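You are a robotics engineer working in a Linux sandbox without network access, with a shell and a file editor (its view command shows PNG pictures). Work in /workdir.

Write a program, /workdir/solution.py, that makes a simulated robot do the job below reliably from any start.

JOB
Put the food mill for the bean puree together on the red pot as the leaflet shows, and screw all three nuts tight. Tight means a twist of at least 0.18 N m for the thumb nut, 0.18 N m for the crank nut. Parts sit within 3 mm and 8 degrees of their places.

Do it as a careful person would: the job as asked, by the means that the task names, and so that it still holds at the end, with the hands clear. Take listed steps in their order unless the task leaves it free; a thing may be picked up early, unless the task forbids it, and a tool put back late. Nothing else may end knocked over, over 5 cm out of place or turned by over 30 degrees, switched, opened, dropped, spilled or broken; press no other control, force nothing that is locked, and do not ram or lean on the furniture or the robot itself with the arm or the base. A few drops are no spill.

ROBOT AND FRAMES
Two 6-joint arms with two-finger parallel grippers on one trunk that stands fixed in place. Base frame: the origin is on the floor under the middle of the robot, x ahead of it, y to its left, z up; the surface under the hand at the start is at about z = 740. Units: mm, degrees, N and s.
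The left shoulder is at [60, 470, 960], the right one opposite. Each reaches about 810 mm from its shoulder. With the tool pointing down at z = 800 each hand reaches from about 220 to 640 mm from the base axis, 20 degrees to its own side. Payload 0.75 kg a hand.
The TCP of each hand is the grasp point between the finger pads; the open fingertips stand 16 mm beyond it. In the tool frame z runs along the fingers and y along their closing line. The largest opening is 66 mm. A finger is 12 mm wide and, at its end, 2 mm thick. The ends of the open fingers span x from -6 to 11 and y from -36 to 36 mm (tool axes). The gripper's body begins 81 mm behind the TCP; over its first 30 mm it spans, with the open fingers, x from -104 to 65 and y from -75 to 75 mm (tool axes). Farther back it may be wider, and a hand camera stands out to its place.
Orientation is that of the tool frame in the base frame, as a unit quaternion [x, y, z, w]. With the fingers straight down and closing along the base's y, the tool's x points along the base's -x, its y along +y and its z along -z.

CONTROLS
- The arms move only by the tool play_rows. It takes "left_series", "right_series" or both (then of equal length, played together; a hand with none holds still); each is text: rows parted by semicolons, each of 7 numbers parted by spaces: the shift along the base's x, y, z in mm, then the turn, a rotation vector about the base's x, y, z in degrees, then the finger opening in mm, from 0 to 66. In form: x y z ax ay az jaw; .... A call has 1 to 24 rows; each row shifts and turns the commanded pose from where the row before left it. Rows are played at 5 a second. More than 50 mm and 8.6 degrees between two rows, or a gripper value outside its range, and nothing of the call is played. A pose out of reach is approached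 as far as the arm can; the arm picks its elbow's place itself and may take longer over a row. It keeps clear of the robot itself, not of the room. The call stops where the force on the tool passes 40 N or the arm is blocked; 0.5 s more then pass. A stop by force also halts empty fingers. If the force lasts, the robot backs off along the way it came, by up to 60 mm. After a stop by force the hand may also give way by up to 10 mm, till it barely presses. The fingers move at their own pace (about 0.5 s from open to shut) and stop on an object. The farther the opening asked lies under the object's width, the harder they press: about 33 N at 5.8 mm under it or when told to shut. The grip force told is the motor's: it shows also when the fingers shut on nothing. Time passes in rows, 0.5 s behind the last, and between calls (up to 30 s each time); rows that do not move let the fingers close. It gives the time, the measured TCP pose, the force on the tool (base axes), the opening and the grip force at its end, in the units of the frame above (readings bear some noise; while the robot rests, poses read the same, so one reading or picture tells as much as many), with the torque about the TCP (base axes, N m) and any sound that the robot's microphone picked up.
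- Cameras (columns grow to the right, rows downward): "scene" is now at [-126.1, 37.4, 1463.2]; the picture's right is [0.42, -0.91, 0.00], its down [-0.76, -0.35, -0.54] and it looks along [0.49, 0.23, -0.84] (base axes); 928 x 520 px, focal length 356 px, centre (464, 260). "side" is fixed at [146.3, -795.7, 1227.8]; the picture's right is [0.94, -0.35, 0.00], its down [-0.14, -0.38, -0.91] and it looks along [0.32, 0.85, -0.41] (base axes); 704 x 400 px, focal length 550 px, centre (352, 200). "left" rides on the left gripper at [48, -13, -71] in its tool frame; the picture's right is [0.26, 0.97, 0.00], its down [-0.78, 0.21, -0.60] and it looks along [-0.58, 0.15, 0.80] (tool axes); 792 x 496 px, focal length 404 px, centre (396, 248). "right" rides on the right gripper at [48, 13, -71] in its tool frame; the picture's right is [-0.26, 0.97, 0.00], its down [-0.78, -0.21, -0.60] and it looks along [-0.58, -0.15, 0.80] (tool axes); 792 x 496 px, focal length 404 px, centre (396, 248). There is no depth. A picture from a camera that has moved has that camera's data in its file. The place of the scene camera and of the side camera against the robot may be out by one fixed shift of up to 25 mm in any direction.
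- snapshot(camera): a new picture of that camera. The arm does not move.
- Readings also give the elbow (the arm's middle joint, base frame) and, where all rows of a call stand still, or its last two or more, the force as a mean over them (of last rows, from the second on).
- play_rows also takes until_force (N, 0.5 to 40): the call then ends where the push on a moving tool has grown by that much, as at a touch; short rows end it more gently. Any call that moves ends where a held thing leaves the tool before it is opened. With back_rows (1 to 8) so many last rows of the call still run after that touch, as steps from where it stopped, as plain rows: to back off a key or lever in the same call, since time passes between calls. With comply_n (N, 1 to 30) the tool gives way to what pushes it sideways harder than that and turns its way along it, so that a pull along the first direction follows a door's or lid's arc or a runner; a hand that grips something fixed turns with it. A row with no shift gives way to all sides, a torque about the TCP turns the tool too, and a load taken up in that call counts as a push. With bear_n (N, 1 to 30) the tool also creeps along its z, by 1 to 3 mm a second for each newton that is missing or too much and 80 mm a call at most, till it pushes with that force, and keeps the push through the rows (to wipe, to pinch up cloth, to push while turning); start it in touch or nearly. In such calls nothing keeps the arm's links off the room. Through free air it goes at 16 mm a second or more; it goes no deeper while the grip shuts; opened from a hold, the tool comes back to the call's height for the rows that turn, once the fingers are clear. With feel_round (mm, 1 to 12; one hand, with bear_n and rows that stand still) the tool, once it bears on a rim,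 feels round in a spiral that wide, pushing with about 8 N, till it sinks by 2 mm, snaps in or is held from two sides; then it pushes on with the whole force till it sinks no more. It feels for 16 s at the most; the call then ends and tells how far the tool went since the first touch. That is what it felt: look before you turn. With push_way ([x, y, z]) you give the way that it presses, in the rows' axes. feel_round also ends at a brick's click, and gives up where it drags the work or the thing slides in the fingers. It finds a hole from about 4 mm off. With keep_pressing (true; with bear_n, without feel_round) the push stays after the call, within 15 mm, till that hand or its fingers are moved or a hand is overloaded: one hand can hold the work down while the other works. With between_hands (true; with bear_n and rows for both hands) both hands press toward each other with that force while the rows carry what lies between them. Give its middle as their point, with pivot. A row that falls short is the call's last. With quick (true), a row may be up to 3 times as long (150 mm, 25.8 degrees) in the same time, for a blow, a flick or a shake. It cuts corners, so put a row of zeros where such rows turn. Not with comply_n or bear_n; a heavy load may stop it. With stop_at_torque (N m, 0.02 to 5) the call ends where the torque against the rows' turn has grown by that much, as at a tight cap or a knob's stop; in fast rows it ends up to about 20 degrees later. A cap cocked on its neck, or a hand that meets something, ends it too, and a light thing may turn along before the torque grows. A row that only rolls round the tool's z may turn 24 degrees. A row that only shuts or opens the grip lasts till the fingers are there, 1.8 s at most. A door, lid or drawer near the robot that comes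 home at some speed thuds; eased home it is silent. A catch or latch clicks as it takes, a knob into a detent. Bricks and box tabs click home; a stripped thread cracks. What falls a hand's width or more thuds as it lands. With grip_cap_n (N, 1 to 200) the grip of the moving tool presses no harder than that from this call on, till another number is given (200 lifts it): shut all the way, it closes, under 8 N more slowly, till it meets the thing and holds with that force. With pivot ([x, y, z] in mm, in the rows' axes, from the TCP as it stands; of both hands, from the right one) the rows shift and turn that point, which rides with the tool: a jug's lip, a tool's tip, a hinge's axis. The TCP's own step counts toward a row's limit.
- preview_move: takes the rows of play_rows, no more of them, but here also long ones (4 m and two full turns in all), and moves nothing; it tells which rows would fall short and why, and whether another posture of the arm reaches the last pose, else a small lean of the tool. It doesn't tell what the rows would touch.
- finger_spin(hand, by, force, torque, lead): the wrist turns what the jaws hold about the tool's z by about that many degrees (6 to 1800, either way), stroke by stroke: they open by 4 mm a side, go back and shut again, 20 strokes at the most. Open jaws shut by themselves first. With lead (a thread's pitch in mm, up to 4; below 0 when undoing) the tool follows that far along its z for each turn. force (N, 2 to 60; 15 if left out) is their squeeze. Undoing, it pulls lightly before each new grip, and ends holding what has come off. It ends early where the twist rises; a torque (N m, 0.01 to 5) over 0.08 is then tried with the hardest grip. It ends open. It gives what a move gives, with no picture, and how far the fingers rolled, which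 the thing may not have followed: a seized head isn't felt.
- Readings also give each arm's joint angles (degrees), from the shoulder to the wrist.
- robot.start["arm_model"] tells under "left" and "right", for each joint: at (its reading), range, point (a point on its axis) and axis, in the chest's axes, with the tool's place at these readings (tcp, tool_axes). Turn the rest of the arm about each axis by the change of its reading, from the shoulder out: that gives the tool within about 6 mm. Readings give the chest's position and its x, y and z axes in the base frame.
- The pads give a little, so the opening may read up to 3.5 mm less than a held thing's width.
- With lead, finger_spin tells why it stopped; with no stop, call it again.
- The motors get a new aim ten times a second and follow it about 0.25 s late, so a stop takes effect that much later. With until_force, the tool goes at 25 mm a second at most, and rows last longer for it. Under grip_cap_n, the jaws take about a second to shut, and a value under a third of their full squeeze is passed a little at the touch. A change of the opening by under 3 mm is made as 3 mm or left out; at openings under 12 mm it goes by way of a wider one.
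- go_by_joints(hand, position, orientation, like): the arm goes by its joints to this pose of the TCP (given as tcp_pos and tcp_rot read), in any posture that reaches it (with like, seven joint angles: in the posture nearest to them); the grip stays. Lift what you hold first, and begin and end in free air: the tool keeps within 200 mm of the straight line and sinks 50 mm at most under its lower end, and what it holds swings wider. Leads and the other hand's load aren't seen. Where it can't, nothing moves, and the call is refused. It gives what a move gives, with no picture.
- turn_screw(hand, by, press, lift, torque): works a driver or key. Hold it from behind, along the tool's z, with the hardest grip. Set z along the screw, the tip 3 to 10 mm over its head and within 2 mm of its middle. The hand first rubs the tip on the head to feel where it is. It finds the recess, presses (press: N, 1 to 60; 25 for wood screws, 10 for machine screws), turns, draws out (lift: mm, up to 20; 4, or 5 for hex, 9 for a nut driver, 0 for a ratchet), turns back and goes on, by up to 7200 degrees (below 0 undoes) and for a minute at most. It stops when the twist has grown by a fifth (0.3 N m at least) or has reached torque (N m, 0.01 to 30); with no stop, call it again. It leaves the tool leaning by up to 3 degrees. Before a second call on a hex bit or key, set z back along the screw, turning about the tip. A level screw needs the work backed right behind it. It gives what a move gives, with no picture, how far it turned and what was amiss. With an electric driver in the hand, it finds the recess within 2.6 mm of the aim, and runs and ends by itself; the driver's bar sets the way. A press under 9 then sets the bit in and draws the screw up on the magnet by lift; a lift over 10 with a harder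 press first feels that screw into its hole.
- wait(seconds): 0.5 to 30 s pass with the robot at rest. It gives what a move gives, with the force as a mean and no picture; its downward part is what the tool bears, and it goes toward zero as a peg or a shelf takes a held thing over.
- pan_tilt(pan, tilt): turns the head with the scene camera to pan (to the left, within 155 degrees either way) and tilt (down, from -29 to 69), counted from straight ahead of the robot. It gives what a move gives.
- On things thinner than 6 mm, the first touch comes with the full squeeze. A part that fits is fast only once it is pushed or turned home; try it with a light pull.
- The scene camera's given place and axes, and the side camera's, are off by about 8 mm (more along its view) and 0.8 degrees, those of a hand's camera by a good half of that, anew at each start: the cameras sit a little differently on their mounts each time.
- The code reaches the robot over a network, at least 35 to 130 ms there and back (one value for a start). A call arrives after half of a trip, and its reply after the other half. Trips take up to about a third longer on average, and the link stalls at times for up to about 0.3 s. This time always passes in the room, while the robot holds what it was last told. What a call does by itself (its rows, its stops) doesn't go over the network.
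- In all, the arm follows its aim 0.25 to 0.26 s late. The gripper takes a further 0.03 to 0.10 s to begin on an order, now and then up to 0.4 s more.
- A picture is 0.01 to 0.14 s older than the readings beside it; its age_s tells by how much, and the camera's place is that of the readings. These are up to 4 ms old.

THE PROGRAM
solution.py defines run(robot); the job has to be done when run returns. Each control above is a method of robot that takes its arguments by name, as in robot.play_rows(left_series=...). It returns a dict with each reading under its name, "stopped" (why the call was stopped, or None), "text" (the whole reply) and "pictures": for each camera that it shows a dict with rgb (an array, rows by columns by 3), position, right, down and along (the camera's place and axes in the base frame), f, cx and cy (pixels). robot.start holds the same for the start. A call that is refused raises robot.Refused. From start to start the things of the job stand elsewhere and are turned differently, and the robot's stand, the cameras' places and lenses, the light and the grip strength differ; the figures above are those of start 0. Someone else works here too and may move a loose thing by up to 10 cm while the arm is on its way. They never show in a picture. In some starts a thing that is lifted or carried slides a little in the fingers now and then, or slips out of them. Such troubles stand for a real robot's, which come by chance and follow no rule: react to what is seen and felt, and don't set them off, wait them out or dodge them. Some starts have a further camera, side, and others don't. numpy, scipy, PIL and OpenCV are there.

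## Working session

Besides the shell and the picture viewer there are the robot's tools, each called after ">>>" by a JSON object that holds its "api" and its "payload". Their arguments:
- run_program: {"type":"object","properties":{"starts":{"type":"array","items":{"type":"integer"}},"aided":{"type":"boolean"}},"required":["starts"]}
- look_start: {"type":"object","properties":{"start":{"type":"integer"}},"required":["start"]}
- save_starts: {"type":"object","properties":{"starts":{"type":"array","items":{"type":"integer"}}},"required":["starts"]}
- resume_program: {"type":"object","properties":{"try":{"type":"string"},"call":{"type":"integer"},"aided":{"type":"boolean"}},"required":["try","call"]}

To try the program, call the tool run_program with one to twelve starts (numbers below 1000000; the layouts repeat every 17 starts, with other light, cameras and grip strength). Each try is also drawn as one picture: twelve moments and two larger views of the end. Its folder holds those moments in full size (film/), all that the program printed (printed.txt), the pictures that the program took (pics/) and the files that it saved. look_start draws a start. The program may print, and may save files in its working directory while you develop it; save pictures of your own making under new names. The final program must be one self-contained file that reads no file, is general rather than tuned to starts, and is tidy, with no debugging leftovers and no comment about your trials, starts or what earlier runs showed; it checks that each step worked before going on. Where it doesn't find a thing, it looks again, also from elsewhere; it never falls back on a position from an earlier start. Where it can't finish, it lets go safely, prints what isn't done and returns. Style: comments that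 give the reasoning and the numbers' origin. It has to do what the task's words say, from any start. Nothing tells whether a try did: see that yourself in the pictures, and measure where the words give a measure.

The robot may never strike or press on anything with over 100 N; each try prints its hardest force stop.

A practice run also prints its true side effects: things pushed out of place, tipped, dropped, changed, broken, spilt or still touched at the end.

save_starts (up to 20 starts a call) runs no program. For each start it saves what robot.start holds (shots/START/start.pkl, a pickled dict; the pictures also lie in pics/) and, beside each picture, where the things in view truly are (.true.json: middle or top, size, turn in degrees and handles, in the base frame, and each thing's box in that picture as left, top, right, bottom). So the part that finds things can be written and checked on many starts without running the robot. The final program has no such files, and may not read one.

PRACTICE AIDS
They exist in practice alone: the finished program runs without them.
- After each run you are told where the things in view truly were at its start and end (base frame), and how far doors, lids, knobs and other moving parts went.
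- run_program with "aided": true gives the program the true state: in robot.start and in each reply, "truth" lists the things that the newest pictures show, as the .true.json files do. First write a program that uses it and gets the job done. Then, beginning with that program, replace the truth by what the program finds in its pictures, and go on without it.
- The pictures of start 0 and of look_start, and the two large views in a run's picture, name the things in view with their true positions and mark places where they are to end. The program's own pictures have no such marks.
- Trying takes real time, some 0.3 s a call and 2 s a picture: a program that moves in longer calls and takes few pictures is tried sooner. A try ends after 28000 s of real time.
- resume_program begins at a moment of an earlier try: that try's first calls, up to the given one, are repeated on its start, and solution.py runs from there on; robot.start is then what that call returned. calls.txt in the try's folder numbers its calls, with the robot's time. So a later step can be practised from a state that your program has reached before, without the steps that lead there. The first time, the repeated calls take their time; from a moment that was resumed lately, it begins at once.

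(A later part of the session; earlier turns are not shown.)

```bash
cd /workdir; cat src/a_geometry.py src/b_shapes.py src/c_parts.py
```

```text
import copy
import functools

import cv2
import numpy as np

RAD = np.pi / 180
UP = np.array([0., 0., 1.])


# ----------------------------------------------------------------------------------------
# Geometry. Poses are 4x4 matrices in mm; a small change of pose is a 6-vector (mm, degrees).
# ----------------------------------------------------------------------------------------

def norm(v):
    return float(np.linalg.norm(v))


def wrap(angle, period=360.):
    return (angle + period / 2) % period - period / 2


def bearing(v):
    return float(np.degrees(np.arctan2(v[1], v[0])))


def heading(angle):
    return np.array([np.cos(angle * RAD), np.sin(angle * RAD), 0.])


def circle(radius, z, count=8):
    return np.array([radius * heading(360 * i / count) + z * UP for i in range(count)])


def ramp(value, zero_at, one_at):
    return np.clip((value - zero_at) / (one_at - zero_at), 0, 1)


def pose(place=(0, 0, 0), turn=(0, 0, 0)):
    """The pose at `place`, turned by the rotation vector `turn`."""
    T = np.eye(4)
    T[:3, :3] = cv2.Rodrigues(np.asarray(turn, float) * RAD)[0]
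    T[:3, 3] = place
    return T


def upright(place, yaw=0.):
    return pose(place, (0, 0, yaw))


def inv(T):
    out = np.eye(4)
    out[:3, :3] = T[:3, :3].T
    out[:3, 3] = -T[:3, :3].T @ T[:3, 3]
    return out


def rotvec(R):
    """Rotation vector of a rotation matrix, exact also for tiny angles."""
    axis = np.array([R[2, 1] - R[1, 2], R[0, 2] - R[2, 0], R[1, 0] - R[0, 1]]) / 2
    sine, cosine = norm(axis), (np.trace(R) - 1) / 2
    if cosine < -0.9:
        return cv2.Rodrigues(np.ascontiguousarray(R))[0].ravel() / RAD
    return axis / max(sine, 1e-12) * np.arctan2(sine, cosine) / RAD


def nudged(T, change):
    """T after a change given in its own axes."""
    return T @ pose(change[:3], change[3:])


def change_between(A, B):
    """The change, in A's axes, that leads from A to B."""
    D = inv(A) @ B
    return np.r_[D[:3, 3], rotvec(D[:3, :3])]


def blend(A, B, share):
    return nudged(A, share * change_between(A, B))


def shifted(T, shift):
    """T moved along the base's axes."""
    return pose(shift) @ T


def carried(T, points):
    return np.asarray(points, float) @ T[:3, :3].T + T[:3, 3]


def yaw_of(T):
    return bearing(T[:3, 0])


def righted(T):
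    return upright(T[:3, 3], yaw_of(T))


def lean_of(T):
    return float(np.degrees(np.arccos(np.clip(T[2, 2], -1, 1))))


def from_quaternion(place, q):
    q = np.asarray(q, float)
    sine = max(norm(q[:3]), 1e-12)
    return pose(place, q[:3] / sine * 2 * np.arctan2(sine, q[3]) / RAD)


# ----------------------------------------------------------------------------------------
# Models of the parts: their visible edges, and the surfaces that hide edges.
# ----------------------------------------------------------------------------------------

class Shape:
    """A part in its own frame: z up from its underside, on its axis or main hole."""

    def __init__(self, spacing):
        self.spacing = spacing                  # mm between the sampled edge points
        self.points, self.tangents, self.radii = np.zeros((0, 3)), np.zeros((0, 3)), np.zeros(0)
        self.walls, self.cones, self.blocks = [], [], []

    def curve(self, points, rounded=0.):
        """A sharp edge along the points, or the axis of a tube or fillet of radius `rounded`."""
        points = np.asarray(points, float)
        for side in ((1, -1) if rounded else (0,)):
            self.points = np.vstack([self.points, (points[1:] + points[:-1]) / 2])
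            self.tangents = np.vstack([self.tangents, np.diff(points, axis=0)])
            self.radii = np.r_[self.radii, np.full(len(points) - 1, side * rounded)]
        return self

    def steps(self, length, least=2):
        return max(least, int(round(length / self.spacing))) + 1

    def line(self, a, b, rounded=0.):
        return self.curve(np.linspace(a, b, self.steps(round(norm(np.subtract(a, b))))), rounded)

    def ring(self, radius, z, x=0., rounded=0.):
        angle = np.linspace(0, 2 * np.pi, self.steps(6.3 * round(radius), 14))
        radius = radius / np.cos(angle[1] / 2)  # the chords' middles then lie on the circle
        return self.curve(np.c_[x + radius * np.cos(angle), radius * np.sin(angle), z + 0 * angle],
                          rounded)

    def frame(self, x0, x1, half, z, rounded=0.):
        corners = [(x0, -half, z), (x1, -half, z), (x1, half, z), (x0, half, z)]
        for i in range(4):
            self.line(corners[i - 1], corners[i], rounded)
        return self

    def turned(self, profile, rings=(), walls=(), x=0.):
        """A surface of revolution through the (radius, z) points of `profile`. Of these,
        `rings` make a circular edge, and the stretches that start at `walls` an outline."""
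        for i, (a, b) in enumerate(zip(profile, profile[1:])):
            self.cones.append((x, *a, *b))
            if i in walls:
                self.walls.append(self.cones[-1])
        for i in rings:
            self.ring(*profile[i], x)
        return self

    def block(self, x0, x1, half, z0, z1):
        self.blocks.append(np.array([[x0, -half, z0], [x1, half, z1]], float))
        return self

    def edges(self, eye):
        """Points and directions of all edges and of the outlines as seen from `eye`."""
        aside = np.cross(self.tangents, eye - self.points)
        aside *= (self.radii / (np.linalg.norm(aside, axis=1) + 1e-9))[:, None]
        points, tangents = [self.points + aside], [self.tangents]
        for x, r0, z0, r1, z1 in self.walls:
            slope = (r1 - r0) / (z1 - z0)
            offset = eye[:2] - (x, 0)
            cosine = (r0 + slope * (eye[2] - z0)) / max(norm(offset), 1e-6)
            if abs(cosine) >= 1:
                continue
            share = np.linspace(0.1, 0.9, self.steps(round(abs(z1 - z0)), 4))[:, None]
            for side in (1, -1):
                out = heading(bearing(offset) + side * np.arccos(cosine) / RAD)
                a, b = r0 * out + (x, 0, z0), r1 * out + (x, 0, z1)
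                points.append(a + share * (b - a))
                tangents.append(0 * share + (b - a))
        tangents = np.vstack(tangents)
        return np.vstack(points), tangents / np.linalg.norm(tangents, axis=1)[:, None]

    def hides(self, points, eye):
        """Which of the points (in this frame) lie behind one of the surfaces."""
        ray = eye - points
        length = np.linalg.norm(ray, axis=1)
        start = 0.8 / length                    # a surface doesn't hide its own edge
        hidden = np.zeros(len(points), bool)
        with np.errstate(divide='ignore', invalid='ignore'):
            for x, r0, z0, r1, z1 in self.cones:
                p = points[:, :2] - (x, 0)
                if abs(z1 - z0) < 1e-6:
                    t = (z0 - points[:, 2]) / ray[:, 2]
                    r = np.linalg.norm(p + t[:, None] * ray[:, :2], axis=1)
                    hidden |= (t > start) & (t < 1) & (r > min(r0, r1)) & (r < max(r0, r1))
                    continue
                slope = (r1 - r0) / (z1 - z0)
                r, dr = r0 + slope * (points[:, 2] - z0), slope * ray[:, 2]
                a = (ray[:, :2] ** 2).sum(1) - dr ** 2
                b = (p * ray[:, :2]).sum(1) - r * dr
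                root = np.sqrt(b * b - a * ((p ** 2).sum(1) - r ** 2))
                for t in ((root - b) / a, (-root - b) / a):
                    z = points[:, 2] + t * ray[:, 2]
                    hidden |= (t > start) & (t < 1) & (z > min(z0, z1)) & (z < max(z0, z1))
            for box in self.blocks:
                t = (box[:, None] - points) / ray
                enter, leave = t.min(0).max(1), t.max(0).min(1)
                hidden |= (leave > np.maximum(enter, 0) + start) & (enter < 1)
        return hidden


# ----------------------------------------------------------------------------------------
# The parts. All sizes were measured by fitting these models to pictures from many sides.
# ----------------------------------------------------------------------------------------

class Part:
    """`bodies` are upright rings (x, y, inner radius, outer radius, top) that enclose it.
    `period` is the turn after which it looks the same, 0 if it is round."""

    def __init__(self, name, shape, bodies, period=0, grips=()):
        self.name, self.shape, self.period, self.grips = name, shape, period, grips
        self.bodies = np.array(bodies, float)
        self.height = self.bodies[:, 4].max()


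class Grip:
    """The fingertips reach down to `place` on the part and find it `width` thick. They close
    at the angle `yaw` to the part's y axis, or at any angle if that is None."""

    def __init__(self, place, width, yaw=None, spare=12, on_axis=False, for_fitting=True):
        self.place, self.width, self.spare = np.array(place, float), width, spare
        self.yaws = range(0, 360, 15) if yaw is None else (yaw, yaw + 180)
        self.pad, self.for_fitting = PAD * (not on_axis, 1, 1), for_fitting
        self.opening = width + 2 * spare

    def agrees(self, width):
        """Whether the shut fingers read this grip's width; the pads give by up to 3.5 mm."""
        return max(self.width - 4.5, 0.8) < width < self.width + 3.5


def pot_shape():
    shape = Shape(7.).turned([(0, 0), (84, 0), (95, 11), (94.8, 84), (92.3, 85), (90, 85),
                              (89, 5), (0, 5)], rings=(4,), walls=(2,)).ring(94, 84.2, rounded=.8)
    shape.spacing = 4.
    for y in (1, -1):
        shape.line((-16, y * 118, 70.3), (16, y * 118, 70.3), rounded=5)
        for x in (1, -1):
            shape.line((x * 27.3, y * 97, 69), (x * 24.3, y * 112, 70.3), rounded=5)
    return shape


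def bowl_shape():
    shape = Shape(7.).turned([(51.8, 2.8), (61.2, 2.8), (85.4, 60.9), (93.7, 60.9), (93.7, 77.5),
                              (96, 77.5), (96, 58.3), (87.3, 58.3), (64, 0)],
                             rings=(0, 1, 2, 4, 5, 6), walls=(5, 7))
    shape.spacing = 4.
    for x in (1, -1):
        shape.block(*sorted((x * 98, x * 147)), 11.2, 64.7, 76.2)
        for z in (75.5, 65.4):
            shape.line((x * 146.1, -10, z), (x * 146.1, 10, z), rounded=1.7)
            for y in (10.5, -10.5):
                shape.line((x * 100, y, z), (x * 145, y, z), rounded=1.7)
        shape.turned([(3.1, 77.2), (3.1, 99.3), (2.4, 100), (0, 100)], rings=(2,), walls=(0,),
                     x=x * STUD)
    return shape


def sieve_shape():
    return Shape(4.).turned([(59.5, 0), (59.5, 3.2), (5.9, 3.2), (5.9, 18), (4.7, 19), (0, 19)],
                            rings=(1, 4), walls=(2,))


def paddle_shape():
    """A blade that winds up by 22 mm, a hub, a round shaft, a square and a thread."""
    shape, share = Shape(4.), np.linspace(0, 1, 70)
    blade = np.array([heading(1 + 333 * s) for s in share])
    rise = np.outer(1 + 21.9 * share, UP)
    shape.curve(56.2 * blade + rise)
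    for end in (0, -1):
        shape.line(18 * blade[end] + rise[end], 54 * blade[end] + rise[end])
    shape.spacing = 3.
    shape.turned([(0, 0), (58, 0)])
    shape.turned([(14.5, 2), (14.5, 20), (14.5, 27.9), (13.3, 29.1), (6.3, 29.1), (6.3, 81.9),
                  (4.5, 81.9), (4.5, 90), (3.1, 90), (3.1, 103.4), (2.3, 104.1), (0, 104.1)],
                 rings=(5, 10), walls=(1, 4, 8)).ring(13.3, 27.9, rounded=1.2)
    for x, y in ((4.5, 4.5), (4.5, -4.5), (-4.5, 4.5), (-4.5, -4.5)):
        shape.line((x, y, 83), (x, y, 89))
    return shape.frame(-4.5, 4.5, 4.5, 90)


def bush_shape():
    return Shape(2.5).turned([(12.15, 0), (12.15, 41), (6.95, 41), (6.95, 0)], rings=(0, 1, 2),
                             walls=(0,))


def bar_shape():
    shape = Shape(5.).frame(-127.1, 127.1, 13.2, 10).block(-127, 127, 13.2, 0, 10)
    return shape.ring(7, 10).ring(3.65, 10, STUD).ring(3.65, 10, -STUD)


def crank_shape():
    shape = Shape(3.).frame(-14.1, 80.1, 12.1, 8.6).block(-14.1, 80.1, 12.1, 0, 8.6)
    shape.turned([(7.3, 8.6), (11.7, 16), (13.1, 38), (8, 46), (0, 46)], rings=(3,),
                 walls=(0, 1), x=KNOB).ring(6.2, 38, KNOB, rounded=6.9)
    shape.spacing = 2.
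    return shape.frame(-4.85, 4.85, 4.85, 8.6)


def nut_shape(radius, height):
    return Shape(2.).turned([(0, 0), (radius - .7, 0), (radius, 1), (radius, height - 1.7),
                             (radius - 1.7, height), (0, height)], rings=(1,), walls=(2,)).ring(
        radius - 2.4, height - 1.7, rounded=1.7)


def leaflet_shape():
    """A board that leans back."""
    shape, corners = Shape(14.), [(-211, -92, 0), (211, -92, 0), (211, 65, 257), (-211, 65, 257)]
    for i in range(4):
        shape.line(corners[i - 1], corners[i])
    return shape


def finger_shape(opening):
    """The sharp edges of both fingers near their tips, in the tool's frame."""
    shape = Shape(2.)
    for side in (1, -1):
        front, back, inner, outer, shoulder = (
            np.array([x, side * (y + opening / 2), z]) for x, y, z in (
                (7.8, 0, 16.2), (-1.8, 0, 16.2), (-17.2, 4.3, -26.6), (7.8, 2.5, 16.2),
                (13.5, 14.3, -11.3)))
        shape.curve(np.linspace(front, back, 8)[1:-1])
        shape.curve(np.linspace(back, inner, 20)[1:]).curve(np.linspace(outer, shoulder, 16)[1:])
    return shape


STUD, KNOB, FINGERTIP = 113.1, 66.8, 16.2
PAD = np.array([1.5, 0, 9])                     # the middle of what the pads hold, tool frame

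POT = Part('pot', pot_shape(), [(0, 0, 88, 95, 85), (0, 0, 0, 89, 5)] + [
    (x, y, 0, 18, 76) for x in (-16, 16) for y in (-107, 107)], 180)
POT_RIM = Grip((0, 92.3, 60), 6, yaw=0)
# Pinched by its thin rim, the bowl would lever weak fingers open. So they span from the inside
# of the rim to the end of a handle, and friction bears its weight's moment over 54 mm.
BOWL = Part('mill bowl', bowl_shape(), [(0, 0, 93, 96, 78), (0, 0, 84, 96, 61), (0, 0, 72, 96, 45)]
            + [(s * x, 0, 0, 15, 78) for x in (108, 122, 136) for s in (1, -1)]
            + [(s * STUD, 0, 0, 5, 100) for s in (1, -1)], 180,
            [Grip((x, 0, 65), 54, yaw=90, spare=6) for x in (120.7, -120.7)])
SIEVE = Part('sieve disc', sieve_shape(), [(0, 0, 0, 60, 3), (0, 0, 0, 6, 19)], 0,
             [Grip((0, 0, 5.5), 12)])
PADDLE = Part('paddle', paddle_shape(), [(0, 0, 0, 57, 24), (0, 0, 0, 15, 29), (0, 0, 0, 7, 104)],
              360, [Grip((0, 0, 50), 12.5)])
BUSH = Part('spacer bush', bush_shape(), [(0, 0, 0, 12, 41)], 0, [Grip((0, 0, 19), 24)])
BAR = Part('bridge bar', bar_shape(), [(x, 0, 0, 16, 10) for x in np.linspace(-116, 116, 13)], 180,
           [Grip((0, 0, 2), 26, yaw=0, spare=8)])
CRANK = Part('crank', crank_shape(), [(x, 0, 0, 15, 9) for x in (-3, 15, 33, 51, 69)]
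             + [(KNOB, 0, 0, 13.5, 46)], 360,
             [Grip((28, 0, 2), 24, yaw=0, spare=8), Grip((KNOB, 0, 20), 26, for_fitting=False)])
# The wrist will spin the nuts, so they are gripped right on its axis.
THUMB_NUT = Part('thumb nut', nut_shape(13.3, 18.7), [(0, 0, 0, 13.5, 19)], 0,
                 [Grip((0, 0, 3.5), 26, on_axis=True)])
CRANK_NUT = Part('crank nut', nut_shape(14.3, 21.9), [(0, 0, 0, 14.5, 22)], 0,
                 [Grip((0, 0, 4.5), 28, on_axis=True)])
LEAFLET = Part('leaflet', leaflet_shape(), [(x, 30 * step - 92, 0, 30, 49 * step)
                                            for x in np.linspace(-185, 185, 10)
                                            for step in range(1, 6)], 360)

# Heights of the undersides above the table once the mill is together: the bowl's step lies on
# the pot's rim, and each further part on the one before.
BOWL_SEAT = 85 - 58.3
SEAT = {BOWL: BOWL_SEAT, SIEVE: BOWL_SEAT + 2.8, PADDLE: BOWL_SEAT + 6, BUSH: BOWL_SEAT + 35.8,
        BAR: BOWL_SEAT + 78, THUMB_NUT: BOWL_SEAT + 88, CRANK: BOWL_SEAT + 88.8,
        CRANK_NUT: BOWL_SEAT + 97.6}
```

```bash
cd /workdir; cat src/d_vision.py src/e_world.py
```

```text
# ----------------------------------------------------------------------------------------
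# Pictures, and fitting a model's edges to them.
# ----------------------------------------------------------------------------------------

class View:
    """One picture with what was read when it was taken."""

    def __init__(self, camera, picture, joints=None):
        self.camera, self.joints = camera, joints
        self.rgb = np.asarray(picture['rgb'])
        self.f = float(picture['f'])
        self.centre = np.array([picture['cx'], picture['cy']], float) - 0.5
        self.given = np.eye(4)
        u, _, vt = np.linalg.svd(np.array([picture['right'], picture['down'], picture['along']]).T)
        self.given[:3, :3], self.given[:3, 3] = u @ vt, picture['position']
        self.blocked = np.zeros(self.rgb.shape[:2], np.uint8)
        self.find_slopes()

    def find_slopes(self):
        # On a log scale an edge is about as strong in shadow as in sunlight.
        soft = cv2.GaussianBlur(self.rgb.astype(np.float32), (0, 0), 0.9)
        level = np.log(soft + 0.35 * soft.mean() + 10)
        self.slopes = [cv2.Scharr(level, -1, 1, 0) / 32, cv2.Scharr(level, -1, 0, 1) / 32]

    def reduced(self, scale):
        """A copy with `scale` times as many pixels each way."""
        view = copy.copy(self)
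        view.rgb, view.blocked = (cv2.resize(layer, None, fx=scale, fy=scale,
                                             interpolation=cv2.INTER_AREA)
                                  for layer in (self.rgb, self.blocked))
        view.f, view.centre = self.f * scale, (self.centre + 0.5) * scale - 0.5
        view.find_slopes()
        return view

    def project(self, points):
        return points[..., :2] / np.maximum(points[..., 2:], 1.) * self.f + self.centre

    def block(self, points, margin):
        """Mark the convex hull of these points (camera frame) as covered."""
        hull = cv2.convexHull(np.clip(self.project(points), -2e4, 2e4).astype(np.int32))
        cv2.fillConvexPoly(self.blocked, hull, 1)
        cv2.polylines(self.blocked, [hull], True, 1, 2 * margin + 1)

    def is_open(self, pixels):
        """Which of the pixels lie in the picture and aren't covered."""
        height, width = self.blocked.shape
        u, v = np.rint(pixels[..., 0]).astype(int), np.rint(pixels[..., 1]).astype(int)
        inside = (u >= 2) & (v >= 2) & (u < width - 2) & (v < height - 2)
        return inside & (self.blocked[v * inside, u * inside] == 0)

    def edge_strength(self, pixels, normals):
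        """The colour slope across the lines with these normals; 0 for edges that run otherwise."""
        grid = pixels.astype(np.float32)
        dx, dy = (cv2.remap(s, grid, None, cv2.INTER_LINEAR) for s in self.slopes)
        nx, ny = normals[:, 0, None, None], normals[:, 1, None, None]
        across, along = ((dx * nx + dy * ny) ** 2).sum(2), ((dy * nx - dx * ny) ** 2).sum(2)
        return np.sqrt(across) * (across / (across + along + 1e-9)) ** 3


class Outline:
    """The edge points of a shape at pose T (camera frame) that the picture can show."""

    def __init__(self, view, shape, T, others=()):
        eye = inv(T)[:3, 3]
        points, tangents = shape.edges(eye)
        seen = carried(T, points)
        keep = (seen[:, 2] > 25) & ~shape.hides(points, eye)
        self.possible = int(keep.sum())
        for other, T_other in others:
            back = inv(T_other)
            keep &= ~other.hides(carried(back, seen), back[:3, 3])
        pixels = view.project(seen)
        run = view.project(seen + 0.01 * tangents @ T[:3, :3].T) - pixels
        length = np.linalg.norm(run, axis=1)
        # An edge that points at the camera shrinks to a dot and tells nothing.
        keep &= view.is_open(pixels) & (length > 0.002 * view.f / np.maximum(seen[:, 2], 1))
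        self.keep = keep
        self.points, self.pixels, seen = points[keep], pixels[keep], seen[keep]
        self.normals = run[keep, ::-1] * (1, -1) / length[keep, None]
        # How far each point moves along its normal for a change of T.
        push = np.c_[self.normals, -(self.normals * seen[:, :2]).sum(1) / seen[:, 2]]
        push = (push * view.f / seen[:, 2:]) @ T[:3, :3]
        self.gain = np.c_[push, np.cross(self.points, push) * RAD]

    def __len__(self):
        return len(self.points)

    def profiles(self, view, reach, step):
        """Edge strength along each normal, from -reach to reach pixels."""
        offsets = np.arange(-reach, reach + step / 2, step)
        pixels = self.pixels[:, None] + offsets[:, None] * self.normals[:, None]
        return offsets, view.edge_strength(pixels, self.normals) * view.is_open(pixels)


FAINT_EDGE = 0.03       # log-colour slope per pixel: above the wood's grain and the sensor's


def nearest_edges(view, outline, reach):
    """For each outline point: the offset of the best edge close by, and a weight from 0 to 1."""
    offsets, strength = outline.profiles(view, reach + 0.5, 0.5)
    left, mid, right = strength[:, :-2], strength[:, 1:-1], strength[:, 2:]
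    worth = (mid >= left) * (mid > right) * mid ** 2 / (mid ** 2 + FAINT_EDGE ** 2)
    best = np.argmax(worth * np.sqrt(mid) * np.exp(-2 * (offsets[1:-1] / reach) ** 2), axis=1)
    a, b, c, weight = (x[np.arange(len(best)), best] for x in (left, mid, right, worth))
    fraction = np.clip((a - c) / np.minimum(2 * (a - 2 * b + c), -1e-9), -0.5, 0.5)
    return offsets[1:-1][best] + 0.5 * fraction, weight


def best_change(view, outline, mean, spread):
    """The change of pose that lays the outline on most edges, by annealed sampling from the
    prior (mean, spread). It looks at all points at once, so single wrong edges don't catch it."""
    rng = np.random.default_rng(0)
    gain = outline.gain @ spread
    wobble = np.linalg.norm(gain, axis=1)
    reach = int(np.clip(3 * wobble.max() + 3, 4, 40))
    _, strength = outline.profiles(view, reach, 0.5)
    peaks = strength >= cv2.dilate(strength, np.ones((1, 5), np.uint8))
    worth = (peaks * strength ** 2 / (strength ** 2 + FAINT_EDGE ** 2)).astype(np.float32)
    base, rows = outline.gain @ mean + reach, np.arange(len(outline))
    draws = rng.standard_normal((1200, 6))
    width = max(float(np.median(wobble)) / 2.5, 1.)
    while True:
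        lobe = np.exp(-0.5 * (np.arange(-int(6 * width), int(6 * width) + 1) / (2 * width)) ** 2)
        padded = np.pad(worth, ((0, 0), (len(lobe) // 2,) * 2))
        reward = np.max([w * padded[:, i:i + worth.shape[1]] for i, w in enumerate(lobe)], axis=0)
        for _ in range(2):
            where = np.clip(np.rint(2 * (base + draws @ gain.T)), 0, 4 * reach).astype(int)
            # The prior only breaks ties: three sigma cost what 4 % of the outline bring.
            score = reward[rows, where].mean(1) - 0.004 * (draws ** 2).sum(1)
            elite = draws[np.argsort(-score)[:60]]
            step = (elite[rng.integers(60, size=1140)] - elite[rng.integers(60, size=1140)])
            draws = np.vstack([elite, elite[rng.integers(60, size=1140)]
                               + step * rng.uniform(0.1, 0.8, (1140, 1))])
        if width <= 0.7:
            return mean + spread @ elite[0]
        width = max(width / 1.6, 0.7)


def best_yaw(view, part, T, others):
    """T, turned about the part's axis so that most of the outline lies on edges. This is for
    parts that are round but for a few small features."""
    def support(yaw):
        outline = Outline(view, part.shape, T @ upright((0, 0, 0), yaw), others)
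        if len(outline) < 12:
            return 0.
        offset, weight = nearest_edges(view, outline, 3.)
        # A point that the picture can't show counts as much as one that is hardly borne out.
        return np.sum(weight * np.exp(-0.5 * (offset / 1.5) ** 2) - 0.25)

    return T @ upright((0, 0, 0), max(np.arange(0, part.period, part.period / 120), key=support))


class Fit:
    """A shape fitted to a picture. Near the pose T (camera frame), the edges ask for
    root @ change = wish, each row with unit variance. `support` is the share of the
    outline that lies on an edge, `shown` the share that the picture can show at all."""

    def __init__(self, view, shape, guess, covariance, others=()):
        self.camera, self.joints, self.given = view.camera, view.joints, view.given
        self.T, self.support, self.shown = guess, 0., 0.
        spread = np.linalg.cholesky(covariance + 1e-8 * np.eye(6))
        firmness = np.linalg.inv(spread @ spread.T)
        outline = Outline(view, shape, guess, others)
        if len(outline) < 12:
            return
        self.T = nudged(guess, best_change(view, outline, np.zeros(6), spread))
        for reach in (4., 3., 2.5, 2.):
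            outline = Outline(view, shape, self.T, others)
            if len(outline) < 12:
                return
            offset, weight = nearest_edges(view, outline, reach)
            back, change = change_between(self.T, guess), np.zeros(6)
            # Neighbouring points share the model's errors: they count as 40 at 0.6 px each.
            scale = min(1., 40 / len(outline)) / 0.6 ** 2
            for _ in range(5):
                miss = offset - outline.gain @ change
                trust = scale * weight / (1 + (miss / (0.35 * reach)) ** 2) ** 2
                normal = outline.gain.T @ (trust[:, None] * outline.gain)
                pull = outline.gain.T @ (trust * offset)
                change = np.linalg.solve(normal + firmness, pull + firmness @ back)
            self.T = nudged(self.T, change)
        self.root = np.linalg.cholesky(normal + 1e-7 * np.eye(6)).T
        self.wish = np.linalg.solve(self.root.T, pull - normal @ change)
        self.support = float(np.mean(weight * np.exp(-0.5 * (miss / 1.2) ** 2)))
        self.shown = len(outline) / outline.possible


# ----------------------------------------------------------------------------------------
# Where things are and how the robot is really built: one least-squares problem over all fits.
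# ----------------------------------------------------------------------------------------

class Chain:
    """The joints of one arm: waist, shoulder, elbow, forearm roll, wrist pitch, wrist roll.
    With all at zero the arm points straight up. Lengths come from the robot's arm_model."""

    def __init__(self, start, hand):
        model = start['arm_model'][hand]
        used = [i for i, (low, high) in enumerate(model['range']) if high > low]
        points = np.array(model['point'], float)[used]
        self.limits = np.array(model['range'], float)[used]
        self.shoulder = points[1] + np.rint(start['chest position'])
        self.sense = float(np.sign(model['axis'][0][2]))       # the left arm is a mirror image
        self.upper, self.fore = norm(points[2] - points[1]), norm(points[4] - points[2])
        self.hand = norm(model['tcp'] - points[4])
        # The elbow stands to the front of the upper arm's line by this angle.
        self.crook = np.arccos((points[2] - points[1])[2] / self.upper) / RAD
        forward = heading(self.sense * model['at'][0]) @ (points[2] - points[1])
        self.crook = np.sign(forward) * self.crook - model['at'][1]

    def frames(self, q):
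        """The pose of each joint's link, and last that of the tool."""
        s, T, out = self.sense, pose(self.shoulder), []
        elbow = self.upper * np.array([np.sin(self.crook * RAD), 0, np.cos(self.crook * RAD)])
        for place, turn in (((0, 0, 0), (0, 0, s * q[0])), ((0, 0, 0), (0, q[1], 0)),
                            (elbow, (0, q[2], 0)), ((0, 0, self.fore), (0, 0, s * q[3])),
                            ((0, 0, 0), (0, q[4], 0)), ((0, 0, self.hand), (0, 0, s * q[5]))):
            T = T @ pose(place, turn)
            out.append(T)
        return out

    def tool(self, q):
        return self.frames(q)[-1]

    def axes(self, q):
        """Direction of each joint's axis, and a point on it."""
        F = self.frames(q)
        return (np.array([f[:3, 1] if i in (1, 2, 4) else self.sense * f[:3, 2]
                          for i, f in enumerate(F)]), np.array([f[:3, 3] for f in F]))

    def stretch(self, T):
        """Distance from the shoulder to the wrist when the tool is at T."""
        return norm(T[:3, 3] - self.hand * T[:3, 2] - self.shoulder)

    def joints(self, T):
        """The joint angles (elbow up, wrist bent down) for tool pose T, or for the nearest."""
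        wrist = T[:3, 3] - self.hand * T[:3, 2] - self.shoulder
        a, b, waist = self.upper, self.fore, bearing(wrist)
        bend = np.arccos(np.clip((wrist @ wrist - a * a - b * b) / (2 * a * b), -1, 1))
        rise = np.arctan2(norm(wrist[:2]), wrist[2]) - np.arctan2(b * np.sin(bend),
                                                                  a + b * np.cos(bend))
        M = (inv(upright((0, 0, 0), waist) @ pose(turn=(0, (rise + bend) / RAD, 0))) @ T)
        return np.array([self.sense * waist, rise / RAD - self.crook, bend / RAD + self.crook,
                         self.sense * bearing(M[:2, 2]), np.arccos(np.clip(M[2, 2], -1, 1)) / RAD,
                         self.sense * bearing((-M[2, 0], M[2, 1]))])

    def levers(self, q):
        """How far elbow, wrist and TCP stand out beyond the joint before them, in metres."""
        F = self.frames(q)
        return np.diff([F[0][:3, 0] @ F[i][:3, 3] for i in (1, 2, 4, 5)]) / 1000

    def weight(self, q):
        """Gravity's torque on shoulder, elbow and wrist pitch, each about 1 at full stretch."""
        upper, fore, hand = self.levers(q)
        return np.array([0, 1.8 * upper + 1.3 * fore + 0.4 * hand, 2.8 * fore + 0.8 * hand, 0,
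                         5 * hand, 0])


class Thing:
    """A part on the table, on other parts or in a hand, with the fits since it last moved."""

    def __init__(self, part, hand=None, rise=None):
        """`rise` is the height of its underside above the table, if that is known."""
        self.part, self.hand, self.rise = part, hand, rise
        self.T = self.prior = self.firmness = self.fits = None
        # Its covariance if the robot's unknowns were known, and how it follows them.
        self.covariance = self.follows = None

    @property
    def place(self):
        return self.T[:3, 3].copy()


class World:
    """The unknowns are the table's height, each camera's place on its mount, each arm's joint
    zeros, sag and stand, and the pose of every Thing."""

    MOUNT, ZERO, SAG, STAND = slice(0, 6), slice(6, 12), slice(12, 18), slice(18, 24)
    # Priors, from the errors that the robot's description gives for cameras and readings.
    ARM_SIGMA = ([4, 4, 4, .5, .5, .5] + [1, 1, 1, 2, 2, 2.5] + [1e-3, .2, .2, 1e-3, .2, 1e-3]
                 + [2, 2, 1, .15, .15, 1e-3])
    HEAD_SIGMA = [15, 15, 15, .8, .8, .8] + [1e-3] * 18
    JITTER = np.array([.15, .15, .15, .04, .04, .04])          # of one picture's camera pose

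    def __init__(self, start):
        self.chains = {hand: Chain(start, hand) for hand in ('left', 'right')}
        self.mounts = {}
        for hand in self.chains:
            tool = from_quaternion(start[hand + '_tcp_pos'], start[hand + '_tcp_rot'])
            self.mounts[hand] = inv(tool) @ View(hand, start['pictures'][hand]).given
        self.first = {'left': 1, 'right': 25, 'scene': 49}
        sigma = np.array([4.] + 2 * self.ARM_SIGMA + self.HEAD_SIGMA)
        self.values, self.covariance = np.zeros(len(sigma)), np.diag(sigma ** 2)
        # The normal equations of the priors and of the forgotten fits.
        self.firmness, self.pull = np.diag(sigma ** -2), np.zeros(len(sigma))
        self.things = []

    @property
    def table(self):
        return 740. + self.values[0]

    def errors(self, camera):
        return self.values[self.first[camera]:self.first[camera] + 24]

    def true_joints(self, hand, q):
        errors = self.errors(hand)
        return q + errors[self.ZERO] + errors[self.SAG] * self.chains[hand].weight(q)

    def stand(self, hand):
        base = pose(self.chains[hand].shoulder)
        return nudged(base, self.errors(hand)[self.STAND]) @ inv(base)

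    def tool(self, hand, q):
        """Where the tool truly is when the joints read q."""
        return self.stand(hand) @ self.chains[hand].tool(self.true_joints(hand, q))

    def joints_for(self, hand, T):
        """What the joints read when the tool truly is at T."""
        true = self.chains[hand].joints(inv(self.stand(hand)) @ T)
        return 2 * true - self.true_joints(hand, true)

    def mount(self, hand):
        return nudged(self.mounts[hand], self.errors(hand)[self.MOUNT])

    def eye(self, view):
        """Where the camera truly was."""
        if view.joints is None:
            return nudged(view.given, self.errors('scene')[self.MOUNT])
        return self.tool(view.camera, view.joints) @ self.mount(view.camera)

    def seen_from(self, view, thing):
        """The thing's pose in the camera's frame."""
        return inv(self.mount(view.camera) if thing.hand else self.eye(view)) @ thing.T

    def assume(self, thing, T, sigma):
        """Start afresh with the thing at T in the base frame; `sigma` tells how sure that is
        along the part's own axes. In a hand, both go by the tool's axes, and the part pivots
        between the pads."""
        if thing in self.things:
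            self.forget(thing)
        if thing.rise is not None:
            T = shifted(T, UP * (self.table + thing.rise - T[2, 3]))
        spread = np.diag(np.array(sigma, float))
        if thing.hand:
            R, lever = T[:3, :3].T, T[:3, 3] - PAD
            spread = np.block([[R, R @ np.cross(np.eye(3), lever).T * RAD], [0 * R, R]]) @ spread
        thing.T, thing.prior, thing.fits = T, T, []
        thing.firmness = np.linalg.inv(spread @ spread.T)
        self.things.append(thing)
        self.condense(thing)
        return thing

    def suppose(self, thing, T, sigma):
        """The same for a trial, which is not kept."""
        self.things.remove(self.assume(thing, T, sigma))
        return thing

    def forget(self, thing):
        """Keep just what the thing's fits tell about the robot."""
        H, g, _ = self.condense(thing)
        self.firmness, self.pull = self.firmness + H, self.pull + g + H @ self.values
        self.things.remove(thing)

    def sensitivity(self, view, thing):
        """The thing's pose in the camera's frame, and how it changes with the robot's unknowns
        and with the camera's own jitter."""
        T = self.seen_from(view, thing)

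        def about(axes, points):                # the camera turns: the thing goes the other way
            return np.c_[np.cross(axes, points) * RAD, -axes].T

        def frame_moves(F):
            slide = np.r_[-F[:3, :3], np.zeros((3, 3))]
            return np.c_[slide, about(F[:3, :3].T, F[:3, 3])]

        whole = np.zeros((6, len(self.values)))
        J = whole[:, self.first[view.camera]:]
        J[:, self.MOUNT] = frame_moves(inv(T))
        if view.joints is not None and not thing.hand:
            chain = self.chains[view.camera]
            axes, points = chain.axes(self.true_joints(view.camera, view.joints))
            local = inv(thing.T) @ self.stand(view.camera)
            J[:, self.ZERO] = about(axes @ local[:3, :3].T, carried(local, points))
            J[:, self.SAG] = J[:, self.ZERO] * chain.weight(view.joints)
            J[:, self.STAND] = frame_moves(local @ pose(chain.shoulder))
        return T, whole, J[:, self.MOUNT] * self.JITTER * (0.5 if thing.hand else 1)

    def expect(self, view, thing):
        """The pose in which the picture should show the thing, and its covariance."""
        T, J, jitter = self.sensitivity(view, thing)
        J = J + thing.follows
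        return T, J @ self.covariance @ J.T + thing.covariance + jitter @ jitter.T

    def condense(self, thing, fresh=None):
        """The normal equations that the thing gives for the robot's unknowns once its own are
        eliminated, and its own step. A fit that disagrees with the others counts less."""
        n = len(self.values)
        H, g, firm = np.zeros((n + 6, n + 6)), np.zeros(n + 6), thing.firmness.copy()
        if thing.rise is not None:
            pair, tie, firm[2, 2] = [0, n + 2], np.array([1, -1]) * firm[2, 2], 0
            H[np.ix_(pair, pair)] += np.array([tie, -tie])
            g[pair] += tie * (thing.T[2, 3] - self.table - thing.rise)
        H[n:, n:] += firm
        g[n:] += firm @ change_between(thing.T, thing.prior)
        for fit in thing.fits:
            T, J, jitter = self.sensitivity(fit, thing)
            noise = fit.root @ jitter
            white = np.linalg.inv(np.linalg.cholesky(np.eye(6) + noise @ noise.T))
            miss = white @ (fit.wish - fit.root @ change_between(fit.T, T))
            J = white @ fit.root @ np.c_[J, np.eye(6)]
            weight = 1. if fit is fresh else 1 / (1 + miss @ miss / 25)
            H, g = H + weight * J.T @ J, g + weight * J.T @ miss
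        thing.covariance = np.linalg.inv(H[n:, n:])
        thing.follows = -thing.covariance @ H[n:, :n]
        step = thing.covariance @ g[n:]
        return H[:n, :n] + H[:n, n:] @ thing.follows, g[:n] - H[:n, n:] @ step, step

    def learn(self, thing, fit):
        """Take in one more fit, by two Gauss-Newton steps."""
        thing.fits.append(fit)
        for fresh in (fit, None):
            Hs, gs, steps = zip(*(self.condense(other, fresh) for other in self.things))
            self.covariance = np.linalg.inv(self.firmness + sum(Hs))
            change = self.covariance @ (self.pull - self.firmness @ self.values + sum(gs))
            self.values += change
            for other, step in zip(self.things, steps):
                other.T = nudged(other.T, step + other.follows @ change)
```

```bash
cd /workdir; cat src/f_arm.py src/g_find.py
```

```text
# ----------------------------------------------------------------------------------------
# Moving an arm whose joints are soft and have friction.
# ----------------------------------------------------------------------------------------

class Trouble(Exception):
    """A step didn't work; the text says what was seen or felt."""


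class Arm:
    """A joint rests anywhere within a dead band round its aim, and that band sags with the
    load. So each aim leads the wanted angle by the sag and by half the band, and the rest is
    corrected from the readings. Only changes of the aim are sent, never the aim itself."""

    # Degrees, from the difference between commanded and read angles.
    SAG = np.array([0, -1.55, -.75, 0, 0, 0])
    BAND, BAND_PER_LOAD = np.array([.2, .05, .45, .12, .12, .25]), np.array([0, .93, 0, 0, 0, 0])
    # Turning a big joint back by less than this is less exact than making up for it elsewhere.
    LEAST_RETURN = np.array([.25, .25, .5, .04, .04, .1])
    # What errors cost: 1 mm sideways as much as 2.5 mm of height, 2 degrees of lean, 0.5 of yaw.
    COST = np.array([1, 1, .4, .5, .5, 2])
    OPEN = 66.

    def __init__(self, robot, world, hand):
        self.robot, self.world, self.hand, self.chain = robot, world, hand, world.chains[hand]
        self.jaw = self.OPEN
        self.take_over(robot.start)

    def read(self, reply):
        T = from_quaternion(reply[self.hand + '_tcp_pos'], reply[self.hand + '_tcp_rot'])
        self.q, self.width = self.chain.joints(T), reply[self.hand + '_gripper_width']
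        self.twist = -float(T[:3, 2] @ reply[self.hand + '_ft_torque'])     # what the hand exerts
        return reply

    def take_over(self, reply):
        """After a call in which the robot chose the aim, assume it is the read pose."""
        self.read(reply)
        self.way = np.zeros(6)
        self.aim = self.q + self.lead(self.q, self.way)
        return reply

    @property
    def tool(self):
        return self.world.tool(self.hand, self.q)

    def band(self, q):
        return self.BAND + self.BAND_PER_LOAD * np.abs(self.chain.weight(q))

    def lead(self, q, way):
        return self.SAG * self.chain.weight(q) + way * self.band(q)

    def play(self, steps, **options):
        rows = ['%.3f %.3f %.3f %.4f %.4f %.4f %.1f' % (*step, self.jaw) for step in steps]
        for first in range(0, len(rows), 24):
            series = {self.hand + '_series': ';'.join(rows[first:first + 24])}
            reply = self.read(self.robot.play_rows(**series, **options))
            if reply['stopped']:
                self.take_over(reply)
                if 'stop_at_torque' in options:
                    break
                raise Trouble('the %s arm was stopped: %s' % (self.hand, reply['stopped']))
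        return reply

    def follow(self, path, rest, touching=False):
        """Run through the joint angles in `path`, a row each, then stand for `rest` rows.
        Unless the tool may be touching something, the lag is then taken to be the dead band."""
        start, way = self.q, self.way.copy()
        moved, before, aims = np.zeros(6, bool), self.q, [self.aim]
        for q in path:
            moving = np.abs(q - before) > 1e-4
            way[moving], moved = np.sign(q - before)[moving], moved | moving
            if before is start:                 # take up the slack before anything moves
                aims.append(np.where(moving, start + self.lead(start, way), self.aim))
            aims.append(np.where(moved, q + self.lead(q, way), self.aim))
            before = q
        steps, poses = [], [self.chain.tool(aim) for aim in aims]
        for A, B in zip(poses, poses[1:]):
            step = np.r_[(B - A)[:3, 3], rotvec((B @ inv(A))[:3, :3])]
            count = int(np.ceil(max(norm(step[:3]) / 48, norm(step[3:]) / 8.4, 1e-6)))
            steps += [step / count] * count
        self.aim, self.way = aims[-1], way
        self.play(steps + [np.zeros(6)] * rest)
        if not touching:
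            self.aim = np.where(moved, self.q + self.lead(self.q, way), self.aim)

    def swing(self, T, speed=40., rest=3):
        """A long move: round the waist, so that it neither cuts through the arm's own stand
        nor rolls the wrist past its stop. `speed` is the most mm in a row."""
        start, goal, free = self.q, self.world.joints_for(self.hand, T), np.r_[0, 1, 1, 1, 1, 0]
        A, B = self.chain.tool(start * free), self.chain.tool(goal * free)
        turn = np.abs(goal - start)
        if turn[3] > 40:                        # a straight path might straighten the wrist
            free = 0 * free
        length = norm((B - A)[:3, 3]) + turn[0] * RAD * norm((A + B)[:2, 3] / 2
                                                              - self.chain.shoulder[:2])
        angle = norm(change_between(A, B)[3:]) + abs(goal[5] - start[5] - goal[0] + start[0])
        count = int(np.ceil(max(length / speed, angle / min(8., speed / 4)))) + 2
        # The first and last two rows are shorter, so that a held part isn't jerked.
        pace = np.minimum(np.minimum(np.arange(count), np.arange(count)[::-1]) + 1, 3)
        self.follow([np.where(free, self.chain.joints(blend(A, B, share)),
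                              start + share * (goal - start))
                     for share in np.cumsum(pace) / pace.sum()], rest)

    def toward(self, T, point):
        """Joint angles that bring `point` (tool frame) to its place under T and spare the
        joints tiny returns."""
        goal = self.world.joints_for(self.hand, T)
        step = goal - self.q
        axes, points = self.chain.axes(goal)
        tip = carried(self.chain.tool(goal), point)
        J = self.COST[:, None] * np.c_[np.cross(axes, tip - points) * RAD, axes].T
        hold, wanted = np.zeros(6, bool), J @ step
        for _ in range(3):
            hold |= np.abs(step) < np.where(step * self.way > 0, 0.03, self.LEAST_RETURN)
            A = J * ~hold
            start = (goal - self.q) * ~hold
            step = start + np.linalg.solve(A.T @ A + 0.05 * np.eye(6), A.T @ (wanted - A @ start))
        return self.q + step

    def glide(self, T, point=(0, 0, 0), speed=6., rest=3, touching=False):
        """A short, straight move."""
        goal = self.toward(T, point)
        A, B = self.chain.tool(self.q), self.chain.tool(goal)
        change = change_between(A, B)
        count = int(np.ceil(max(norm(change[:3]), 3 * norm(change[3:]), 1e-6) / speed))
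        still = np.abs(goal - self.q) < 1e-6
        path = [np.where(still, self.q, self.chain.joints(blend(A, B, (i + 1) / count)))
                for i in range(count)]
        self.follow(path, rest, touching)

    def error(self, T, point=(0, 0, 0)):
        """How far `point` (base axes) and the tool's turn are from their places under T."""
        tool = self.tool
        return np.r_[carried(tool, point) - carried(T, point), rotvec((tool @ inv(T))[:3, :3])]

    def settle(self, T, point=(0, 0, 0), within=0.3, tries=6):
        """Correct until `point` is within so many mm sideways; height and lean count less."""
        for _ in range(tries):
            error = self.error(T, point)
            if (norm(error[:2]) < within and abs(error[2]) < 1 + 5 * within
                    and norm(error[3:5]) < 0.6 + within and abs(error[5]) < 0.05 + within):
                return True
            self.glide(T, point, speed=3.)
        return False

    def haul(self, T, within):
        """Bring the tool to T against a drag: aim beyond T by as much as it has lagged."""
        beyond = T
        for _ in range(4):
            if norm(self.error(T)[:2]) < within:
                break
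            beyond = shifted(beyond, -np.r_[np.clip(self.error(T)[:2], -10, 10), 0])
            self.glide(beyond, speed=3., touching=True)
        self.follow([self.q], 1)                # let the pull go before the fingers do

    @property
    def rolled(self):
        """The last joint's angle about the tool's z, which is clockwise seen from above."""
        return self.chain.sense * self.q[5]

    def roll(self, to, rate=23.5, **options):
        """Turn the last joint alone, by `rate` degrees a row."""
        angle, axis = to - self.rolled, self.chain.tool(self.aim)[:3, 2]
        count = int(np.ceil(abs(angle) / rate + 1e-6))
        reply = self.play([np.r_[0, 0, 0, axis * angle / count]] * count, **options)
        self.aim[5], self.way[5] = self.q[5], 0
        return reply

    def grip(self, opening, force=200):
        """Set the fingers and tell the opening that they reach."""
        self.jaw = float(np.clip(opening, 0, self.OPEN))
        self.play([np.zeros(6)], grip_cap_n=force)
        return self.width

    def look(self):
        picture = self.robot.snapshot(camera=self.hand)['pictures'][self.hand]
        return View(self.hand, picture, self.q)


# ----------------------------------------------------------------------------------------
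# Finding parts whose place isn't known: by their edges and colours, and by the calm round them.
# ----------------------------------------------------------------------------------------

PLATFORM = (186., 836.)                         # front edge and top of the plate under the arms
WORK_AREA = np.array([(170., -620.), (760., 820.)])            # x and y of all that arms reach
LEAFLET_AREA = WORK_AREA + [(400, 0), (200, 0)]                # it stands behind the parts

# Points on each part's surface, by their colour. The parts are looked for in this order.
MARKS = {
    POT: {'red': circle(95.5, 50, 16), 'pale': np.r_[circle(45, 6), circle(88, 60)]},
    LEAFLET: {'pale': [(x, .61 * z - 93, z) for x in (-190, -60, 60, 190) for z in (15, 120, 240)]},
    BOWL: {'dark': [(x, y, 77) for x in (-138, -115, 115, 138) for y in (-7, 7)]},
    PADDLE: {'pale': circle(40, 14, 12), 'dark': circle(10.5, 29.5)},
    SIEVE: {'pale': np.r_[circle(48, 3.5), circle(28, 3.5), circle(11, 3.5)]},
    BAR: {'pale': [(x, 0, 10.2) for x in (-95, -70, -45, -20, 20, 45, 70, 95)]},
    CRANK: {'pale': [(x, y, 9) for x in (14, 28, 42) for y in (-5, 5)],
            'warm': [(KNOB, 0, 46.5)]},
    BUSH: {'pale': np.r_[circle(12.3, 24), circle(9.5, 41.2)]},
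    CRANK_NUT: {'red': circle(6, 22.2, 4)},
    THUMB_NUT: {'dark': circle(6, 19, 4)},      # last, since any dark hole looks much like one
}


@functools.lru_cache(maxsize=None)
def surroundings(part):
    """Points on the table, about 13 mm outside the part."""
    if part is LEAFLET:
        return np.array([(x, -106, 0) for x in np.linspace(-200, 200, 7)]
                        + [(x, .61 * z - 92, z) for x in (-228, 228) for z in range(0, 150, 25)])
    rings = part.bodies
    points = np.vstack([circle(r + 13, 0, 12) + (x, y, 0) for x, y, _, r, _ in rings])
    apart = np.hypot(points[:, :1] - rings[:, 0], points[:, 1:2] - rings[:, 1]) - rings[:, 3]
    points = points[apart.min(1) > 11]
    return points[::len(points) // 16 + 1]


def grid(low, high, step):
    """Points of the plane z = 0, as an array of rows by columns by 3."""
    x, y = (np.arange(low[i], high[i] + step / 4, step) for i in (0, 1))
    return np.stack(np.meshgrid(x, y, [0.], indexing='ij'), -1)[:, :, 0]


class Finder:
    """Maps of one picture, at about 2.5 mm a pixel, in which many poses are scored at once."""

    DIRECTIONS = 8

    def __init__(self, world, view):
        self.table, self.eye = world.table, world.eye(view)
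        self.view = view.reduced(min(1., (self.eye[2, 3] - self.table) / view.f / 2))
        dx, dy = self.view.slopes
        edges = []
        for normal in circle(1, 0, 2 * self.DIRECTIONS)[:self.DIRECTIONS]:
            across = ((dx * normal[0] + dy * normal[1]) ** 2).sum(2)
            along = ((dy * normal[0] - dx * normal[1]) ** 2).sum(2)
            square = across * (across / (across + along + 1e-9)) ** 6
            edges.append(cv2.GaussianBlur(square / (square + (1.5 * FAINT_EDGE) ** 2), (0, 0), 0.7))
        # Steel and plastic are neutral and wood is warm, though hardly so in the window's glare.
        # That glare also greys black parts, so dark means darker than what is round it.
        r, g, b = cv2.GaussianBlur(self.view.rgb.astype(np.float32), (0, 0), 0.6).transpose(2, 0, 1)
        self.warmth, self.rosiness = (r - b) / (r + b + 20), (r - g) / (r + g + 20)
        red, warm = ramp(self.rosiness - .45 * self.warmth, .06, .14), ramp(self.warmth, .07, .19)
        backdrop = cv2.morphologyEx(np.ascontiguousarray(r), cv2.MORPH_CLOSE, np.ones((25, 25)))
        dark, plain = ramp(r / (backdrop + 1), .8, .55), (1 - red) * (1 - warm)
        colours = {'red': red, 'warm': warm * (1 - red), 'dark': plain * dark,
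                   'pale': plain * ramp(r / np.median(r), .35, .6) * (1 - .6 * dark),
                   'calm': 1 - np.max(edges, axis=0)}
        self.layer = {name: self.DIRECTIONS + i for i, name in enumerate(colours)}
        self.maps = np.array(edges + list(colours.values()), np.float32)
        self.cover([(x, y, PLATFORM[1]) for x in (60, PLATFORM[0]) for y in (-560, 560)])

    def cover(self, points):
        """Nothing is to be found within the convex hull of these points."""
        points = carried(inv(self.eye), points)
        if points[:, 2].min() > 20:
            self.view.block(points, 0)
        blocked = self.view.blocked > 0
        blocked[[0, -1]] = blocked[:, [0, -1]] = True
        self.maps[:, blocked] = -1

    def explain(self, part, T):
        """The part is known to be at T: no other can be found in its pixels."""
        if part is LEAFLET:
            return self.cover(carried(T, part.shape.points))
        for x, y, _, radius, top in part.bodies:
            self.cover(carried(T, np.r_[circle(.9 * radius, 0, 12), circle(radius, top, 12)]
                               + (x, y, 0)))

    def pixels(self, points, shifts):
        """Row and column of each point after each shift."""
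        back = inv(self.eye)
        seen = (carried(back, points).T[:, None].astype(np.float32)
                + (back[:3, :3] @ shifts.T)[..., None].astype(np.float32))
        zoom = self.view.f / np.maximum(seen[2], 1)
        return tuple(np.clip(seen[i] * zoom + np.float32(self.view.centre[i] + .5), 0,
                             self.maps.shape[2 - i] - 1).astype(np.int32) for i in (1, 0))

    def mean(self, layers, points, shifts):
        """The maps' mean at the points, for each shift. Covered points weigh a third."""
        values = self.maps[(layers, *self.pixels(points, shifts))]
        covered = (values < 0).sum(1)
        return (values.sum(1) + covered) / (len(points) - covered * 2 / 3 + 1e-3)

    def table_top(self):
        """The outline of the wooden table within the work area."""
        places = grid(*WORK_AREA, 4.)
        where = self.pixels([self.table * UP], places.reshape(-1, 3))
        warmth = self.warmth[where] * (self.rosiness[where] > .03)
        wood = (warmth > .6 * np.percentile(warmth, 80)).reshape(places.shape[:2]).astype(np.uint8)
        wood = cv2.morphologyEx(wood, cv2.MORPH_OPEN, np.ones((13, 13)))       # drops its legs
        return cv2.convexHull(places[wood > 0][:, :2].astype(np.float32))

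    def likeness(self, part, T, shifts, colours):
        """How well the colours at these points of the part agree, after each shift."""
        eye, score = (inv(T) @ self.eye)[:3, 3], 1.
        for colour, points in colours.items():
            points = np.array(points, float)
            points = carried(T, points[~part.shape.hides(points, eye)])
            score = score * (.2 + .8 * self.mean(self.layer[colour], points, shifts))
        return score

    def scores(self, part, T, shifts, most_points):
        """How well the part's edges and colours agree at T, moved by each of the shifts."""
        eye, seen = (inv(T) @ self.eye)[:3, 3], inv(self.eye) @ T
        points, tangents = part.shape.edges(eye)
        keep = np.flatnonzero(~part.shape.hides(points, eye))
        keep = keep[::len(keep) // most_points + 1]
        run = (self.view.project(carried(seen, points[keep] + tangents[keep]))
               - self.view.project(carried(seen, points[keep])))
        layers = np.rint(np.arctan2(-run[:, 0], run[:, 1]) / np.pi * self.DIRECTIONS).astype(int)
        return (self.mean(layers % self.DIRECTIONS, carried(T, points[keep]), shifts)
                * self.likeness(part, T, shifts, MARKS[part]))

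    def search(self, part, area, allowed=None):
        """A few likely (score, pose) pairs for the part on the table, with its x and y within
        the area and near the `allowed` outline."""
        def best_of(place, step, shifts, roughly):
            # The leaflet faces the robot.
            yaws = np.arange(-120, -60, 3) if part is LEAFLET else np.arange(0, part.period or 1, step)
            poses = [upright(place, yaw) for yaw in yaws]
            scores = np.array([self.scores(part, T, shifts, 40 if roughly else 400) for T in poses])
            turn, around = scores.argmax(0), {'calm': surroundings(part)}
            scores = scores.max(0)
            for k in np.unique(turn):
                scores[turn == k] *= self.likeness(part, poses[k], shifts[turn == k], around)
            i = np.argmax(scores)
            return float(scores[i]), shifted(poses[turn[i]], shifts[i])

        step, found = 5 if part is BAR else 12, []
        tile = grid((-80, -80), (75, 75), 5.).reshape(-1, 3)
        for place in grid(area[0] + 80, area[1] + 79, 160.).reshape(-1, 3) + self.table * UP:
            shifts = tile[[np.all(p < area[1]) and (
                allowed is None or cv2.pointPolygonTest(allowed, tuple(p), True) > -25)
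                for p in (place + tile)[:, :2]]]
            if len(shifts):
                found.append(best_of(place, step, shifts, True))
        near = grid((-4.5, -4.5), (4.5, 4.5), 1.5).reshape(-1, 3)
        return [best_of(T[:3, 3], step / 2, near, False)
                for _, T in sorted(found, key=lambda entry: -entry[0])[:3]]
```

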